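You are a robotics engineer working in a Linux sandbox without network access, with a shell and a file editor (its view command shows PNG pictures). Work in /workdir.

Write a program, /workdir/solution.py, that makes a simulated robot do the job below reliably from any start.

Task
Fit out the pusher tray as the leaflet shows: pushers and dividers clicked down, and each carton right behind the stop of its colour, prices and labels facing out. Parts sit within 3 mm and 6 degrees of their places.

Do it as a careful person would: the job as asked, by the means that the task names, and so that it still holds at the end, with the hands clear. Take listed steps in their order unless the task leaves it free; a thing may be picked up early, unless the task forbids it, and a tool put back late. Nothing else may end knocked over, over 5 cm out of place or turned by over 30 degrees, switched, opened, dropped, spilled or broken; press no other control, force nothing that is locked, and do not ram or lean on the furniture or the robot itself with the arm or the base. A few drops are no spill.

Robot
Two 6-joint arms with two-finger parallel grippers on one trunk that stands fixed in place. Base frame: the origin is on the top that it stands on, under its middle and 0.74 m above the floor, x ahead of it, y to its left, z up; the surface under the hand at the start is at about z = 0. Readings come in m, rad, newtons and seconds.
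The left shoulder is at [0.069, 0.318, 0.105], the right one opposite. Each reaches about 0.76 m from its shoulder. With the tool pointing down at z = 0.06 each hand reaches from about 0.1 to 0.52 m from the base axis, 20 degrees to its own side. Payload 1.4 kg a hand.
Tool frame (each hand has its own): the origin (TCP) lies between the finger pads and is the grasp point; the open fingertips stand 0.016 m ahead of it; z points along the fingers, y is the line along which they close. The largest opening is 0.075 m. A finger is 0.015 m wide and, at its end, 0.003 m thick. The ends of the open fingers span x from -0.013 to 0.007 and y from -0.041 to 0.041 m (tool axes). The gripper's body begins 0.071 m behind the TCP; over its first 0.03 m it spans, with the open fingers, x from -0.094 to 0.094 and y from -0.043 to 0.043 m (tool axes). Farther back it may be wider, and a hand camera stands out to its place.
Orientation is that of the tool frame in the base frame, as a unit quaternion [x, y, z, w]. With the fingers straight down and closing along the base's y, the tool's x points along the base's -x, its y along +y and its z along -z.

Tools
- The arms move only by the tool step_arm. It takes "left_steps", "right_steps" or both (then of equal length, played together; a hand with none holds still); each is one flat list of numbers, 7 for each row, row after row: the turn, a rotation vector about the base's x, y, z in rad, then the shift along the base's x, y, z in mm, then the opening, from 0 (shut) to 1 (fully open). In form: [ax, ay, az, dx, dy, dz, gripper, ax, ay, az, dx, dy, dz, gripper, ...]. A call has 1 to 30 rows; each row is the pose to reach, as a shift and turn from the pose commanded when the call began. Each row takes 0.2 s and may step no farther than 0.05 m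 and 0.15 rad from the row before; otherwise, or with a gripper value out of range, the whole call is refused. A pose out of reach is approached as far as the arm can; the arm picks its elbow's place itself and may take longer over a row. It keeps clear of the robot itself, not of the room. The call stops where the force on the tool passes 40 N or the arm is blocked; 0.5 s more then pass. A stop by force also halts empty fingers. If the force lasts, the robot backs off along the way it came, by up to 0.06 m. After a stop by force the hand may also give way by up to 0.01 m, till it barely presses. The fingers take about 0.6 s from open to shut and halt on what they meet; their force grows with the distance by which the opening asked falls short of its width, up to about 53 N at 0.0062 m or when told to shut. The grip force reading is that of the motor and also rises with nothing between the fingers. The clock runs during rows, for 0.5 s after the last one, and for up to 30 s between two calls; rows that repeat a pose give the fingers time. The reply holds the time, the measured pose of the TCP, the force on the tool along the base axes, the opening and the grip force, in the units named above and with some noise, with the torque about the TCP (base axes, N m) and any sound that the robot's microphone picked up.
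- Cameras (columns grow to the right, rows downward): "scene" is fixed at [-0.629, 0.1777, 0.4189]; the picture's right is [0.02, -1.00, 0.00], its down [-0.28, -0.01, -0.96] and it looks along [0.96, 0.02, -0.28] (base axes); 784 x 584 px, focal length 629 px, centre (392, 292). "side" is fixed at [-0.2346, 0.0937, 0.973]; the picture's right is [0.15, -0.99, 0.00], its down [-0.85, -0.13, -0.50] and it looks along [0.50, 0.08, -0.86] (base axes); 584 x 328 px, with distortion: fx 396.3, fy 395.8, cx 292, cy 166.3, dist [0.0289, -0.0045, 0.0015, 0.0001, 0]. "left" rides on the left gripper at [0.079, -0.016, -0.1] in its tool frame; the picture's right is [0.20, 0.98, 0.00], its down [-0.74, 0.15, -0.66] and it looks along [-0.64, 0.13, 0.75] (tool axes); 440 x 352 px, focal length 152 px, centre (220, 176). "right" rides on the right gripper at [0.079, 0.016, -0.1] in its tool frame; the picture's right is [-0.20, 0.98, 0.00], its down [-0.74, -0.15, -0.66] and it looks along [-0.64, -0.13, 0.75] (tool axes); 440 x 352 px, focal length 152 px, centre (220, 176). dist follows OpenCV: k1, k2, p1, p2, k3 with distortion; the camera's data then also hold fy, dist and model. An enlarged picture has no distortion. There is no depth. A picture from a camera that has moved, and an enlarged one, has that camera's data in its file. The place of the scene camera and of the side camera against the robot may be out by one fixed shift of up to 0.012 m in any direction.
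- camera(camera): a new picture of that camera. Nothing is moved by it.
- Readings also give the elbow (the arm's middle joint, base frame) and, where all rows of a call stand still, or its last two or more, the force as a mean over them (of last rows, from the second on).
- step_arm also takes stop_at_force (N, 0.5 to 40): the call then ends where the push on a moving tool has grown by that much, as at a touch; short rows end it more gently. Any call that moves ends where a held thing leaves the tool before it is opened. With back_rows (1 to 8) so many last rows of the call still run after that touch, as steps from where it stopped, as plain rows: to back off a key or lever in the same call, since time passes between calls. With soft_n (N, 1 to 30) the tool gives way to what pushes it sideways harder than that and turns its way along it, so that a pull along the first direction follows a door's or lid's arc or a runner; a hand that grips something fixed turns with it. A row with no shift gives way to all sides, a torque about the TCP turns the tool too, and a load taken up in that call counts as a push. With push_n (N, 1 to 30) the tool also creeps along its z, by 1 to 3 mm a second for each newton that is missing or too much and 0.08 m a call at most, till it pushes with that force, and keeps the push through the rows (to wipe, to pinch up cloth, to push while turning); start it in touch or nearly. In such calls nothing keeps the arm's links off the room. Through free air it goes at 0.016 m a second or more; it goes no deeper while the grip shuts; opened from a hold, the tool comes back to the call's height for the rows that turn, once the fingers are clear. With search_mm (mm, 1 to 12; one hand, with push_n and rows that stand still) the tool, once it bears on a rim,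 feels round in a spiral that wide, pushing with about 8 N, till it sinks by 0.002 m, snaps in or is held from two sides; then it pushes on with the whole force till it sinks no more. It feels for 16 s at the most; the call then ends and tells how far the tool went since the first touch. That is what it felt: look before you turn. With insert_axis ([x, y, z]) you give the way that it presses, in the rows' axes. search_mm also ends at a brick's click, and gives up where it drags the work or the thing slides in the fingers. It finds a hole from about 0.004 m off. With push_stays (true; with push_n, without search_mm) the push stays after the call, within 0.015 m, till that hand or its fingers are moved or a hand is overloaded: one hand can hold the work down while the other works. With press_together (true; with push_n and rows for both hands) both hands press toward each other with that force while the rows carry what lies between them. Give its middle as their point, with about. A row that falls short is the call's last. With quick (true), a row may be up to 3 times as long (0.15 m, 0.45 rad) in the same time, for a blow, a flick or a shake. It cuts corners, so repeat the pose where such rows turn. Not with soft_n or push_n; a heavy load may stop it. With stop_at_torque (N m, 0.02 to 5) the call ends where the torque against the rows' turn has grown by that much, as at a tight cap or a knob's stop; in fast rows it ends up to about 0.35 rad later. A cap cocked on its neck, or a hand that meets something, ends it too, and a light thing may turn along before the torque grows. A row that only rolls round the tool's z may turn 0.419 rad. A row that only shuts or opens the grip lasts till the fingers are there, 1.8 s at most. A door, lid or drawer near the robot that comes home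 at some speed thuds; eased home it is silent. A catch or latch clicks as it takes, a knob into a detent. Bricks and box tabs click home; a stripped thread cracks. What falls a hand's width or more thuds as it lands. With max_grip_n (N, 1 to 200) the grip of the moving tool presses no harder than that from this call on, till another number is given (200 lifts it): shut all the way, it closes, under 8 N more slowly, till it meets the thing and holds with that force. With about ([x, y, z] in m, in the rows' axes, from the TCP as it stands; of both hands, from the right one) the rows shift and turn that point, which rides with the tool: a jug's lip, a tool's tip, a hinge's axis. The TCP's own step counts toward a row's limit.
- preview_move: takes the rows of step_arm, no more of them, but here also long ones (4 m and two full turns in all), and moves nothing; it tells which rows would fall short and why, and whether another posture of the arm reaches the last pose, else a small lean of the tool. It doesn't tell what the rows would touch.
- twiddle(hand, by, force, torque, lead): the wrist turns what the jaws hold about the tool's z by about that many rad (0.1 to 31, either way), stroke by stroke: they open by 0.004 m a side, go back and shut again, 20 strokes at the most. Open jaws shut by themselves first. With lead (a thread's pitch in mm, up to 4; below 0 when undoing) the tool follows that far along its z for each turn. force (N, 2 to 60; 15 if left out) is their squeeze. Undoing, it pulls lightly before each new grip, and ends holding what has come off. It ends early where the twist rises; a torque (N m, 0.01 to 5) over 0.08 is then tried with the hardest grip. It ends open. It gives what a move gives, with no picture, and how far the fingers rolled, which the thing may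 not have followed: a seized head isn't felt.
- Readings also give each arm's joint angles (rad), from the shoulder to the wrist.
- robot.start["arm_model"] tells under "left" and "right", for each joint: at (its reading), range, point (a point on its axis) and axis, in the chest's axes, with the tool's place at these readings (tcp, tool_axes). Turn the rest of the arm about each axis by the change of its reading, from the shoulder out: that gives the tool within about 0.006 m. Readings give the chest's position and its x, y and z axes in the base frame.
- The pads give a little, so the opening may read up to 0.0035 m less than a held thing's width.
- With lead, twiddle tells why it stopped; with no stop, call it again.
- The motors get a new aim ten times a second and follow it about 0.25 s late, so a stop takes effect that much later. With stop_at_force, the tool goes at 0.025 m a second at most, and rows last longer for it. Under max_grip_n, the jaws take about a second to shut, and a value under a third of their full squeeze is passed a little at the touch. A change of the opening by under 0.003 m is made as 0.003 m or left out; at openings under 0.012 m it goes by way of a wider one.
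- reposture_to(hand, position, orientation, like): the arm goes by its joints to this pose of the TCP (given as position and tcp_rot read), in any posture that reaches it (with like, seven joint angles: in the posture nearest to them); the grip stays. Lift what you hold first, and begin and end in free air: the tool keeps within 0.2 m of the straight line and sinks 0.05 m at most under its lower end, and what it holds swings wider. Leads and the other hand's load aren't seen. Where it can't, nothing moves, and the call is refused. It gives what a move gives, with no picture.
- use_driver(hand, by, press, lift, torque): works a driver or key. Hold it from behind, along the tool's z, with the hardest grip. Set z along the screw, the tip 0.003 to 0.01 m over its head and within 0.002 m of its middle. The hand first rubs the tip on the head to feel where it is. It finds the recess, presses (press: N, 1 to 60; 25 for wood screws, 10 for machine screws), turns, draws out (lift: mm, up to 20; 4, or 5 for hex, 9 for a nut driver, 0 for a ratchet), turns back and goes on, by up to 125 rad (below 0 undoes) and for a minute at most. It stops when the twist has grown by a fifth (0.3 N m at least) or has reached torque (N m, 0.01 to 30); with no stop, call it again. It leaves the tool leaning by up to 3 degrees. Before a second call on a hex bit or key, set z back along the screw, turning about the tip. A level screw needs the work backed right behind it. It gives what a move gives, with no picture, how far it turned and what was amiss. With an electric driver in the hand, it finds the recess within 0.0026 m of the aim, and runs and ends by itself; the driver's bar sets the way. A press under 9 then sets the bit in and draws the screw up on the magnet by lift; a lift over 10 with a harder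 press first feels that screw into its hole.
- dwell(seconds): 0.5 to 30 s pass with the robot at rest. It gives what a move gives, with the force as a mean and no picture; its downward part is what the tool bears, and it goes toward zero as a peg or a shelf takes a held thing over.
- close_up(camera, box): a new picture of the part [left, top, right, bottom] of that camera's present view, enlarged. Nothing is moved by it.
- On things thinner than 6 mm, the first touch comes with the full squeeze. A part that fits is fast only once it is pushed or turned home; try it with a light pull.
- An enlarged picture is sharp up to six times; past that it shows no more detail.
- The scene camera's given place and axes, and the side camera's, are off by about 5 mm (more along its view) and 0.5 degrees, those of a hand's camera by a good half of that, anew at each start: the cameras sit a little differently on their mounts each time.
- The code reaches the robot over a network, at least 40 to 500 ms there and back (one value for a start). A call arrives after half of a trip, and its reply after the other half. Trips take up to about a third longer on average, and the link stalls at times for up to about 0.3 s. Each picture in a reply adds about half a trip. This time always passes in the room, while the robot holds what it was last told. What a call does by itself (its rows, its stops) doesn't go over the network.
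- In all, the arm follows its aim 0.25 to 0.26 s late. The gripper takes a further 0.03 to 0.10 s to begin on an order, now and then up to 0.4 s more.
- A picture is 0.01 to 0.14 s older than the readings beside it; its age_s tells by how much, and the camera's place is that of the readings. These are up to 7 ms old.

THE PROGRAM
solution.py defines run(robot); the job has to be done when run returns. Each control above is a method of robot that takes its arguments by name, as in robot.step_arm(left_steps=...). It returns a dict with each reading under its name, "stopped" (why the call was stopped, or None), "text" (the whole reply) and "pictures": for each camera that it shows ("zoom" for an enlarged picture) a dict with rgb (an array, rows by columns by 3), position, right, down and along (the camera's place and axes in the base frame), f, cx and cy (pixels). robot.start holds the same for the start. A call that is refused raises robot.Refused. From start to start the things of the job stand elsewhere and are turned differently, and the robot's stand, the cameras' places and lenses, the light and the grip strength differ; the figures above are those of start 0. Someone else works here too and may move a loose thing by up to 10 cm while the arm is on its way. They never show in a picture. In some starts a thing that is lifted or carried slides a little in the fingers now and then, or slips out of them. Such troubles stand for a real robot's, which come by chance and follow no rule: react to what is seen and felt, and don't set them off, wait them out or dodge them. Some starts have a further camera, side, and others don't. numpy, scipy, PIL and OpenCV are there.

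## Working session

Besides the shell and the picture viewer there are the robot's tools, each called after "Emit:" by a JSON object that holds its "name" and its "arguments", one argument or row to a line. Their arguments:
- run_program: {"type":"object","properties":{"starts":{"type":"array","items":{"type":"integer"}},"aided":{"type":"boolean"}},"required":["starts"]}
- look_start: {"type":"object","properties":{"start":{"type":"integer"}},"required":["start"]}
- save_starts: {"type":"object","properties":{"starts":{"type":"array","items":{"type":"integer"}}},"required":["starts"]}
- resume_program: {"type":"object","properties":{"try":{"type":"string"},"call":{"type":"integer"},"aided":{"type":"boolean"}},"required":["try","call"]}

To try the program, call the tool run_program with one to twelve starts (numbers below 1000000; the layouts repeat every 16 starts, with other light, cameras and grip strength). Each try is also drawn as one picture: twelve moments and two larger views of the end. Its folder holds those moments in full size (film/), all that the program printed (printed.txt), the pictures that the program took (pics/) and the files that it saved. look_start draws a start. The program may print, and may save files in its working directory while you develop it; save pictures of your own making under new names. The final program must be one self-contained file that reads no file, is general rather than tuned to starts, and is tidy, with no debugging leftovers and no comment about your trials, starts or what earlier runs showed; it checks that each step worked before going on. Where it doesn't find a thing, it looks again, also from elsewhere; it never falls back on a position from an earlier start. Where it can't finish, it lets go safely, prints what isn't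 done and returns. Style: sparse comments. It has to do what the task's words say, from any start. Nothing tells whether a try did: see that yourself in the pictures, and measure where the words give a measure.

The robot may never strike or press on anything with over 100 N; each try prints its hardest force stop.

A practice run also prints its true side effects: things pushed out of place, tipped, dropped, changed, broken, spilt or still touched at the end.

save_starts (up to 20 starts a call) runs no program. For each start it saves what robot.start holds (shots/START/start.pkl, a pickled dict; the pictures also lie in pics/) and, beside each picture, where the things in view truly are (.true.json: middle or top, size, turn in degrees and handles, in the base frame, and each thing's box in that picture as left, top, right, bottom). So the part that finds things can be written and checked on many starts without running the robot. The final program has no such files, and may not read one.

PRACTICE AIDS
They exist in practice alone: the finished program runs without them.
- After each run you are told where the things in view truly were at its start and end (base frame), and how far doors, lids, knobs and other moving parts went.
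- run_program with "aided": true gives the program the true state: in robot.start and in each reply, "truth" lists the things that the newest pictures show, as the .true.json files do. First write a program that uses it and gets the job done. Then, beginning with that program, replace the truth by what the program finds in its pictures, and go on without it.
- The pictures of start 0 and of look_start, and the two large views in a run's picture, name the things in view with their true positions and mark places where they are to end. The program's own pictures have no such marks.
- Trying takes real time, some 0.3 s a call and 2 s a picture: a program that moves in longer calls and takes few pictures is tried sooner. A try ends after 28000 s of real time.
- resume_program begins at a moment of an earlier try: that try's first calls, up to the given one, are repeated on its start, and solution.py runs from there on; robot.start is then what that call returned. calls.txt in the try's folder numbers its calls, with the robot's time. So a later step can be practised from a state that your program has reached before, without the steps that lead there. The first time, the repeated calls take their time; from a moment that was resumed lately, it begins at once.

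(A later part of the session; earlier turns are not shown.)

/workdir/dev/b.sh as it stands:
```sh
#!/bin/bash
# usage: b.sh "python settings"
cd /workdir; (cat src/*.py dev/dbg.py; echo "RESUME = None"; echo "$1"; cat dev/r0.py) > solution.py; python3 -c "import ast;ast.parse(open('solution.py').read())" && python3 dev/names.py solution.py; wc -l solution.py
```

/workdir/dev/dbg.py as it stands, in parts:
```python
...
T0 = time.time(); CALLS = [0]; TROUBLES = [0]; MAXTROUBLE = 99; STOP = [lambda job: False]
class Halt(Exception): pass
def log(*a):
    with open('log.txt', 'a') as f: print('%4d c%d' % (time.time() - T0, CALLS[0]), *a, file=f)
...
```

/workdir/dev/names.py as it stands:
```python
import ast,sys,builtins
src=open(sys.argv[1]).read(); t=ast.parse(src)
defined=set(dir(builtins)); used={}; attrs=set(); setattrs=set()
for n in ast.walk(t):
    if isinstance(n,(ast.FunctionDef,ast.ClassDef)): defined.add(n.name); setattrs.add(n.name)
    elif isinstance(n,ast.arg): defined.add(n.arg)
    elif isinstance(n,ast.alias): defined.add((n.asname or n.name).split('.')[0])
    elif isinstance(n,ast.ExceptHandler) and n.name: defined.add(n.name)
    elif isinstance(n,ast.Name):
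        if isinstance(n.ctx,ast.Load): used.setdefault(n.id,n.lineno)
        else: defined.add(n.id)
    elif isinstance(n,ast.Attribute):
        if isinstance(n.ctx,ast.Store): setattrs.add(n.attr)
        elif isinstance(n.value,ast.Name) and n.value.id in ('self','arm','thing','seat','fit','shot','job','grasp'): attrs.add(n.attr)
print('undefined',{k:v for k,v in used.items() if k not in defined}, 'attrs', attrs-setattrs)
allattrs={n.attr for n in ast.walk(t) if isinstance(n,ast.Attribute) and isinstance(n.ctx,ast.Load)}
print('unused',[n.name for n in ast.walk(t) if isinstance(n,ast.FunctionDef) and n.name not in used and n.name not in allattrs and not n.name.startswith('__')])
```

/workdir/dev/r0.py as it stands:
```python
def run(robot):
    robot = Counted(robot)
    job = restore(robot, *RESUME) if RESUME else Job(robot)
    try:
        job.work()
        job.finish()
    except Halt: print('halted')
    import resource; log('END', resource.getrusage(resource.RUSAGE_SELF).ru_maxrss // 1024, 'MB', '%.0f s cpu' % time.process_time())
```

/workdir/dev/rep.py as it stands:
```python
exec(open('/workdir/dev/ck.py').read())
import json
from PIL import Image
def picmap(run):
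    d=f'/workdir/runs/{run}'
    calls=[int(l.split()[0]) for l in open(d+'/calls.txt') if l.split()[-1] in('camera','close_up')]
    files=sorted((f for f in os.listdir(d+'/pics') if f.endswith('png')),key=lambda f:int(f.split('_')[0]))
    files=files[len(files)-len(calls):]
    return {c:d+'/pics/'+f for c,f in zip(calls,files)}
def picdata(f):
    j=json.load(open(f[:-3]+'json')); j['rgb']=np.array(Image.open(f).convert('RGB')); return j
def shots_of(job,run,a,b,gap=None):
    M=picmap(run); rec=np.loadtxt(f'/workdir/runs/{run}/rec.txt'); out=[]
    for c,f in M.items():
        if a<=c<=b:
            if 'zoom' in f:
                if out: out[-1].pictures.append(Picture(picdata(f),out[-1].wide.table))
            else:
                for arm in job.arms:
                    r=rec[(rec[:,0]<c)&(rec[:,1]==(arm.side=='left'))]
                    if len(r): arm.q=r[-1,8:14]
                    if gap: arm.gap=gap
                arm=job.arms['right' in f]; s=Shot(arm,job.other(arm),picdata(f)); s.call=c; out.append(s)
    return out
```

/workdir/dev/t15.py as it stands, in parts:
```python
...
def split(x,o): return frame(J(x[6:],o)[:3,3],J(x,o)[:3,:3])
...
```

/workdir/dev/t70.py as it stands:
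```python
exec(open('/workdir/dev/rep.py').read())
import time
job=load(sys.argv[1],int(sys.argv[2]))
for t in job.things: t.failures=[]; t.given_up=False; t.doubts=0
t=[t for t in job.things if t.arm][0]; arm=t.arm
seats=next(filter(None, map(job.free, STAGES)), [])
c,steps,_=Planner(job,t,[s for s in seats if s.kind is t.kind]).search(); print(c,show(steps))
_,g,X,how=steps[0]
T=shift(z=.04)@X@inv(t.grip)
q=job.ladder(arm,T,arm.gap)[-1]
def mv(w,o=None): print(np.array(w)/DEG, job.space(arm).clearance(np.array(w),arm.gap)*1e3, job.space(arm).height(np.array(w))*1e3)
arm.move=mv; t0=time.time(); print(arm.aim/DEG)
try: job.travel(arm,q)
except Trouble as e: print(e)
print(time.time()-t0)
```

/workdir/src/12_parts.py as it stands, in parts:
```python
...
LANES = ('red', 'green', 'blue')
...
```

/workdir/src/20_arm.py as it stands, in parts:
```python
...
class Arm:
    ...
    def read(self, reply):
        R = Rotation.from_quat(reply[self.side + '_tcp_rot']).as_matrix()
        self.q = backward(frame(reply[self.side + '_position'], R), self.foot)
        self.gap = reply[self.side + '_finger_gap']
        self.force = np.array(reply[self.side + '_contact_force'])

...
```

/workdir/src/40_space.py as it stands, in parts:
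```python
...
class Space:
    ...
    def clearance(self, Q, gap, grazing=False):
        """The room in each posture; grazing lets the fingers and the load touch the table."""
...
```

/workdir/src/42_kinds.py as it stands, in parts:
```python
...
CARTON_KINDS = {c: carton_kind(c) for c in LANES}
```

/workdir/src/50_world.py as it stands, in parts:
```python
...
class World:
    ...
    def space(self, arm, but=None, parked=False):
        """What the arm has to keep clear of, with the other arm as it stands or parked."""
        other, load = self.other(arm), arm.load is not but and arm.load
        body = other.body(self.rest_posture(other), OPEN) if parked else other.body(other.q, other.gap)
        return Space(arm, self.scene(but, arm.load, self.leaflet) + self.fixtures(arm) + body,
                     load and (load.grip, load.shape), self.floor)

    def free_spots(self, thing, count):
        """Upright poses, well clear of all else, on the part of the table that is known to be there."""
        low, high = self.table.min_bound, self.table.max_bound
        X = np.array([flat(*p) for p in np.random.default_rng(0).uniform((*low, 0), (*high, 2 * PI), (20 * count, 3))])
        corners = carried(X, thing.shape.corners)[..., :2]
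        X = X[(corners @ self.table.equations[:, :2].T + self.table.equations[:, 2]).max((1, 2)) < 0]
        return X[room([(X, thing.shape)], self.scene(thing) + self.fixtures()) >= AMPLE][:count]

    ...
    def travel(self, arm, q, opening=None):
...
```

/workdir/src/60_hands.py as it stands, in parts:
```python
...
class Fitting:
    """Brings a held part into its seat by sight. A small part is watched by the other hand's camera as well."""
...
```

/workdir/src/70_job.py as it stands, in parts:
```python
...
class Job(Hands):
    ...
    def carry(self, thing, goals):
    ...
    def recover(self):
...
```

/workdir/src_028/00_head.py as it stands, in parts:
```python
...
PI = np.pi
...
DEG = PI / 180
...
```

```bash
cd /workdir; cat > dev/t84.py <<'E'
exec(open('/workdir/dev/t70.py').read().split("def mv")[0])
def mv(w,o=None): print(np.round(np.array(w)/DEG))
arm.move=mv; t0=time.time()
try: job.travel(arm,q)
except Trouble as e: print(e)
print(time.time()-t0)
sp=job.space(arm)
for h in (129,110,95,80,65,50):
    print(h,[ [int(v) for v in sp.clearance(np.array([(h*DEG,sh*DEG,el*DEG,1.4,PI/2,r) for r in np.linspace(-2,2,7)]),arm.gap)*1e3] for sh,el in ((-30,115),(-50,125),(-60,140))])
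E
python3 dev/t84.py 028_start74 243; sed -n '/c30[0-9] /p;/c31[0-9] /p;/c3[2-9][0-9] /p' runs/028_start74/log.txt | cut -c1-200 | head -40
```

```text
5.129383872735067 r[-1,69,27 w25 t29]table r[0,65,28 w25 t15]
[[  73.  -56.   88.   74.   44.  -83.]
 [  21.  -40.  115.   86.   62. -111.]
 [  21.  -40.  115.   86.   62. -111.]]
0.22322726249694824
129 [[23, 23, 23, 23, 23, 18, -10], [2, 2, 2, -1, 2, -2, -14], [-16, -16, -18, -39, -19, -16, -16]]
110 [[3, 16, 20, 1, -7, 7, -1], [6, 6, 6, -1, 6, 5, 6], [-10, -10, -18, -39, -19, -10, -10]]
95 [[-10, 7, -1, -1, 22, 20, 15], [-6, -2, 12, -1, 19, 18, 22], [-5, -2, -18, -39, -19, -5, -2]]
80 [[-13, 11, 12, 23, 23, 23, 23], [-4, -11, 17, -1, 23, 23, 23], [-6, -9, -18, -39, -19, -5, -2]]
65 [[18, 23, 23, 23, 23, 23, 23], [20, 21, 19, -1, 23, 23, 23], [-5, -2, -18, -39, -19, -5, -2]]
50 [[23, 23, 23, 23, 23, 23, 23], [23, 23, 19, -1, 23, 23, 23], [-6, -2, -18, -39, -19, -5, -2]]
1124 c300    bear 18.0 [ 0.  -1.9 -5.1] [ 0.1  0.4  0.4 -0.2  0.4  0. ] [-0.3  1.8 14.3] set()
1130 c301    bear 22.5 [-0.1 -2.1 -6. ] [ 0.1  0.4  0.7 -0.4  0.4  0. ] [-2.1  0.1 18.4] set()
1135 c302    bear 27.0 [-0.5 -1.9 -6.5] [ 0.1  0.6  0.6 -0.4  0.5  0. ] [-0.8  0.1 22. ] set()
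1139 c303    bear 31.5 [-0.6 -2.  -8.1] [ 0.1  0.8  0.7 -0.5  0.4  0. ] [-2.3 -1.6 26.4] {'snap'}
1154 c306 CK
1155 c306 STEP pusher [136.1 -20.6   0. ] 8.7 r[0,0,18 w28 t0] 0
1169 c310    confirm pusher 0.71 158 [ 3.4  1.9  0.5  0.6 -0.1  0.3]
1169 c310    review blue carton 0.36 41 1.4
1182 c311    settle 0 [-1.1 -0.5 -0.9  0.1  0.1 -0. ] 1.2
1188 c312    creep [ 1.2 -1.   0.1] [0.3 0.1 0.3] [ 0.   0.2 -0.6]
1191 c313    shut gap 26.7 [ 0.5 -0.5  0.1]
1199 c314    reply right [ 0.8  0.5 -1.3] stopped in row 14 (right hand): the held thing left the tool; the commanded pose is now the measured one  
1199 c314 TROUBLE the right arm did not get to the end of its move
1199 c314 CK
1284 c342    review blue carton 0.62 128 2.8
1285 c342 find 0 pusher ('0.76', 501, array([136.9, -17.4,   0. ]), array([0., 0., 1.]))
1285 c342 refine pusher [-0.4 -0.2  0.   0.   0.  -0.1] 9
1287 c342 STEP pusher [137.7 -16.1   0. ] 9.9 r[0,-45,18 w28 t0]table l[0,63,28 w25 t15] 0
1320 c348    confirm pusher 0.75 127 [ 1.1  1.2 -1.   0.2 -0.   0.4]
1320 c348    review blue carton 0.12 12 1.7
1343 c350    settle 1 [-1.3  3.1  2.2 -0.4 -0.4  0.2] 3.5
1356 c351    creep [-0.2 -2.7 -1.7] [ 0.3 -0.4  0.2] [-0.1 -0.2 -0.4]
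1370 c352    settle 0 [-0.8 -1.9  2.6  0.4 -0.2  0.1] 2.3
1370 c352    creep [-0.6 -2.  -2.6] [ 0.4 -0.2  0.1] [-0.8  0.  -0.4]
1381 c353    settle 0 [ 0.4  1.7 -1.2 -0.3  0.  -0. ] 1.8
1384 c354    shut gap 26.7 [-0.1  0.8  0.4]
1405 c358    grip 0.82 153 [ 0.2 -0.1  1.2 -0.3 -0.3  0.5] gap 26.7
1405 c358 CK
1405 c358 STEP pusher held 3.9 r[-0,-45,18 w28 t0]table l[0,63,28 w25 t15] 0
1427 c362    grip 0.71 144 [-0.9 -0.7 -0.4 -0.1 -0.6 -0. ] gap 26.7
1442 c363    settle 0 [ 0.4  0.5  2.3 -0.8  0.5 -0. ] 1.4
1454 c364    creep [-0.   0.1  0.4] [-0.5 -0.  -0.1] [ 0.  -1.  -1.3]
1490 c369 CK
1490 c369 STEP pusher [143.9 -76.8   0. ] 0.9 l[0,63,28 w25 t15] 0
1529 c375    confirm pusher 0.85 158 [-1.7  2.7  5.9  1.  -0.1  0.2]
1529 c375    review blue carton 0.10 13 5.9
1549 c377    settle 1 [ 2.5  2.7  3.4  0.3  0.8 -0.2] 3.5
1560 c378    creep [ 2.6 -3.   6.6] [ 0.2 -0.6 -0.2] [-0.5 -0.1  0.1]
1569 c379    settle 0 [-2.3  0.8 -2.7  0.1 -0.3  0.2] 2.1
1569 c379    creep [ 1.  -1.3  3.2] [ 0.1 -0.3  0.2] [0.7 0.5 0. ]
```

```bash
cd /workdir; for r in 020 021 022 023 024 025 026 027 028; do n=$(ls -d runs/${r}_* 2>/dev/null| wc -l); for d in $(ls -d runs/${r}_* 2>/dev/null| head -3); do echo $n $d $(grep -m1 "STEP" $d/log.txt | cut -c1-12) "|" $(tail -1 $d/log.txt | cut -c1-50) $(tail -1 $d/calls.txt); done; done; tail -3 runs/028_start71/printed.txt
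```

```text
1 runs/020_start33 | 19 c4 [-45.5 23. 82.2 73.8 89.4 -48.1] [ 46 12 27.3 s step_arm
4 runs/021_start32 | 810 c257 mem 477.612 257 735.7 s step_arm
4 runs/021_start34 | 770 c252 mem 439.024 252 684.5 s step_arm
4 runs/021_start35 | 5 22.9 s step_arm
3 runs/022_start35 | stops so far: 1 123 332.6 s step_arm
3 runs/022_start38 | stopped in row 4 (right hand): the arm was blocked 123 430.6 s step_arm
3 runs/022_start42 | stops so far: 26 123 334.0 s step_arm
4 runs/023_start32 387 c179 ST | 2839 c884 END 476 MB 135 s cpu 884 2489.0 s close_up
4 runs/023_start33 249 c158 ST | 1990 c765 END 411 MB 94 s cpu 765 1722.1 s step_arm
4 runs/023_start34 245 c152 ST | 1979 c705 END 421 MB 83 s cpu 705 1740.4 s step_arm
1 runs/024_start33 | 3 c0 [-0.466, -0.27, 2.62, 0.9, 1.435, -0.319] 177 16.8 s preview_move
1 runs/025_start15 |
5 runs/026_start37 276 c182 ST | 3352 c2251 END 412 MB 474 s cpu 2251 3898.0 s close_up
5 runs/026_start41 244 c156 ST | 2704 c1098 END 451 MB 126 s cpu 1098 2924.8 s close_up
5 runs/026_start47 258 c157 ST | 1423 c538 END 385 MB 268 s cpu 538 1307.0 s step_arm
9 runs/027_start49 373 c167 ST | 1226 c466 END 292 MB 114 s cpu 466 1175.7 s step_arm
9 runs/027_start50 319 c174 ST | 3272 c1367 END 346 MB 244 s cpu 1367 2951.6 s step_arm
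9 runs/027_start51 334 c157 ST | 3397 c902 END 359 MB 196 s cpu 902 2591.2 s step_arm
9 runs/028_start67 323 c159 ST | 4993 c918 END 344 MB 101 s cpu 918 2841.1 s step_arm
9 runs/028_start70 319 c153 ST | 4793 c1056 END 341 MB 118 s cpu 1056 2895.9 s step_arm
9 runs/028_start71 317 c161 ST | 3755 c838 END 300 MB 107 s cpu 838 2103.2 s step_arm
All parts are in the tray.grep: runs/021_start35/log.txt: No such file or directory
tail: cannot open 'runs/021_start35/log.txt' for reading: No such file or directory
grep: runs/025_start15/log.txt: No such file or directory
tail: cannot open 'runs/025_start15/log.txt' for reading: No such file or directory
tail: cannot open 'runs/025_start15/calls.txt' for reading: No such file or directory
```

```bash
cd /workdir; cat >> dev/dbg.py <<'E'
LIMIT = [5000]; POISES = [0]; FIRST = {}
_cp, _poise, _survey = checkpoint, Fitting.poise, Job.survey
def checkpoint(job):
    _cp(job)
    if time.time() - T0 > LIMIT[0]: raise Halt()
def poise2(s, probe):
    POISES[0] += 1; log('  POISE', s.thing.name, s.seat.at[0, 3] * 1e3, probe[:2, 3] * 1e3)
    if POISES[0] > 32: raise Halt()
    _poise(s, probe)
def survey2(s):
    _survey(s); FIRST.get(int(os.getcwd().split('start')[-1].split('_')[0]), lambda job: 0)(s)
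Fitting.poise, Job.survey = poise2, survey2
def squeezes(job):
    for c, force in zip(LANES, (13, 18, 27)):
        t = next(t for t in job.things if t.kind is CARTON_KINDS[c])
        for g in t.kind.grasps: g.squeeze = force
        try: job.carry(t, [t.T] + list(job.free_spots(t, 10))); log('SQUEEZED', c, force)
        except Trouble as e: log('TROUBLE', e); job.recover()
        for g in t.kind.grasps: g.squeeze = 9
E
dev/b.sh "MAXTROUBLE=7; FIRST[123]=squeezes"; rm -rf src_031; cp -r src src_031
```

```text
undefined {} attrs {'PROBES', 'WEIGHTS', 'SWING', 'RIM', 'CELL', 'RUBS'}
unused ['persistent_id', 'persistent_load']
2661 solution.py
```

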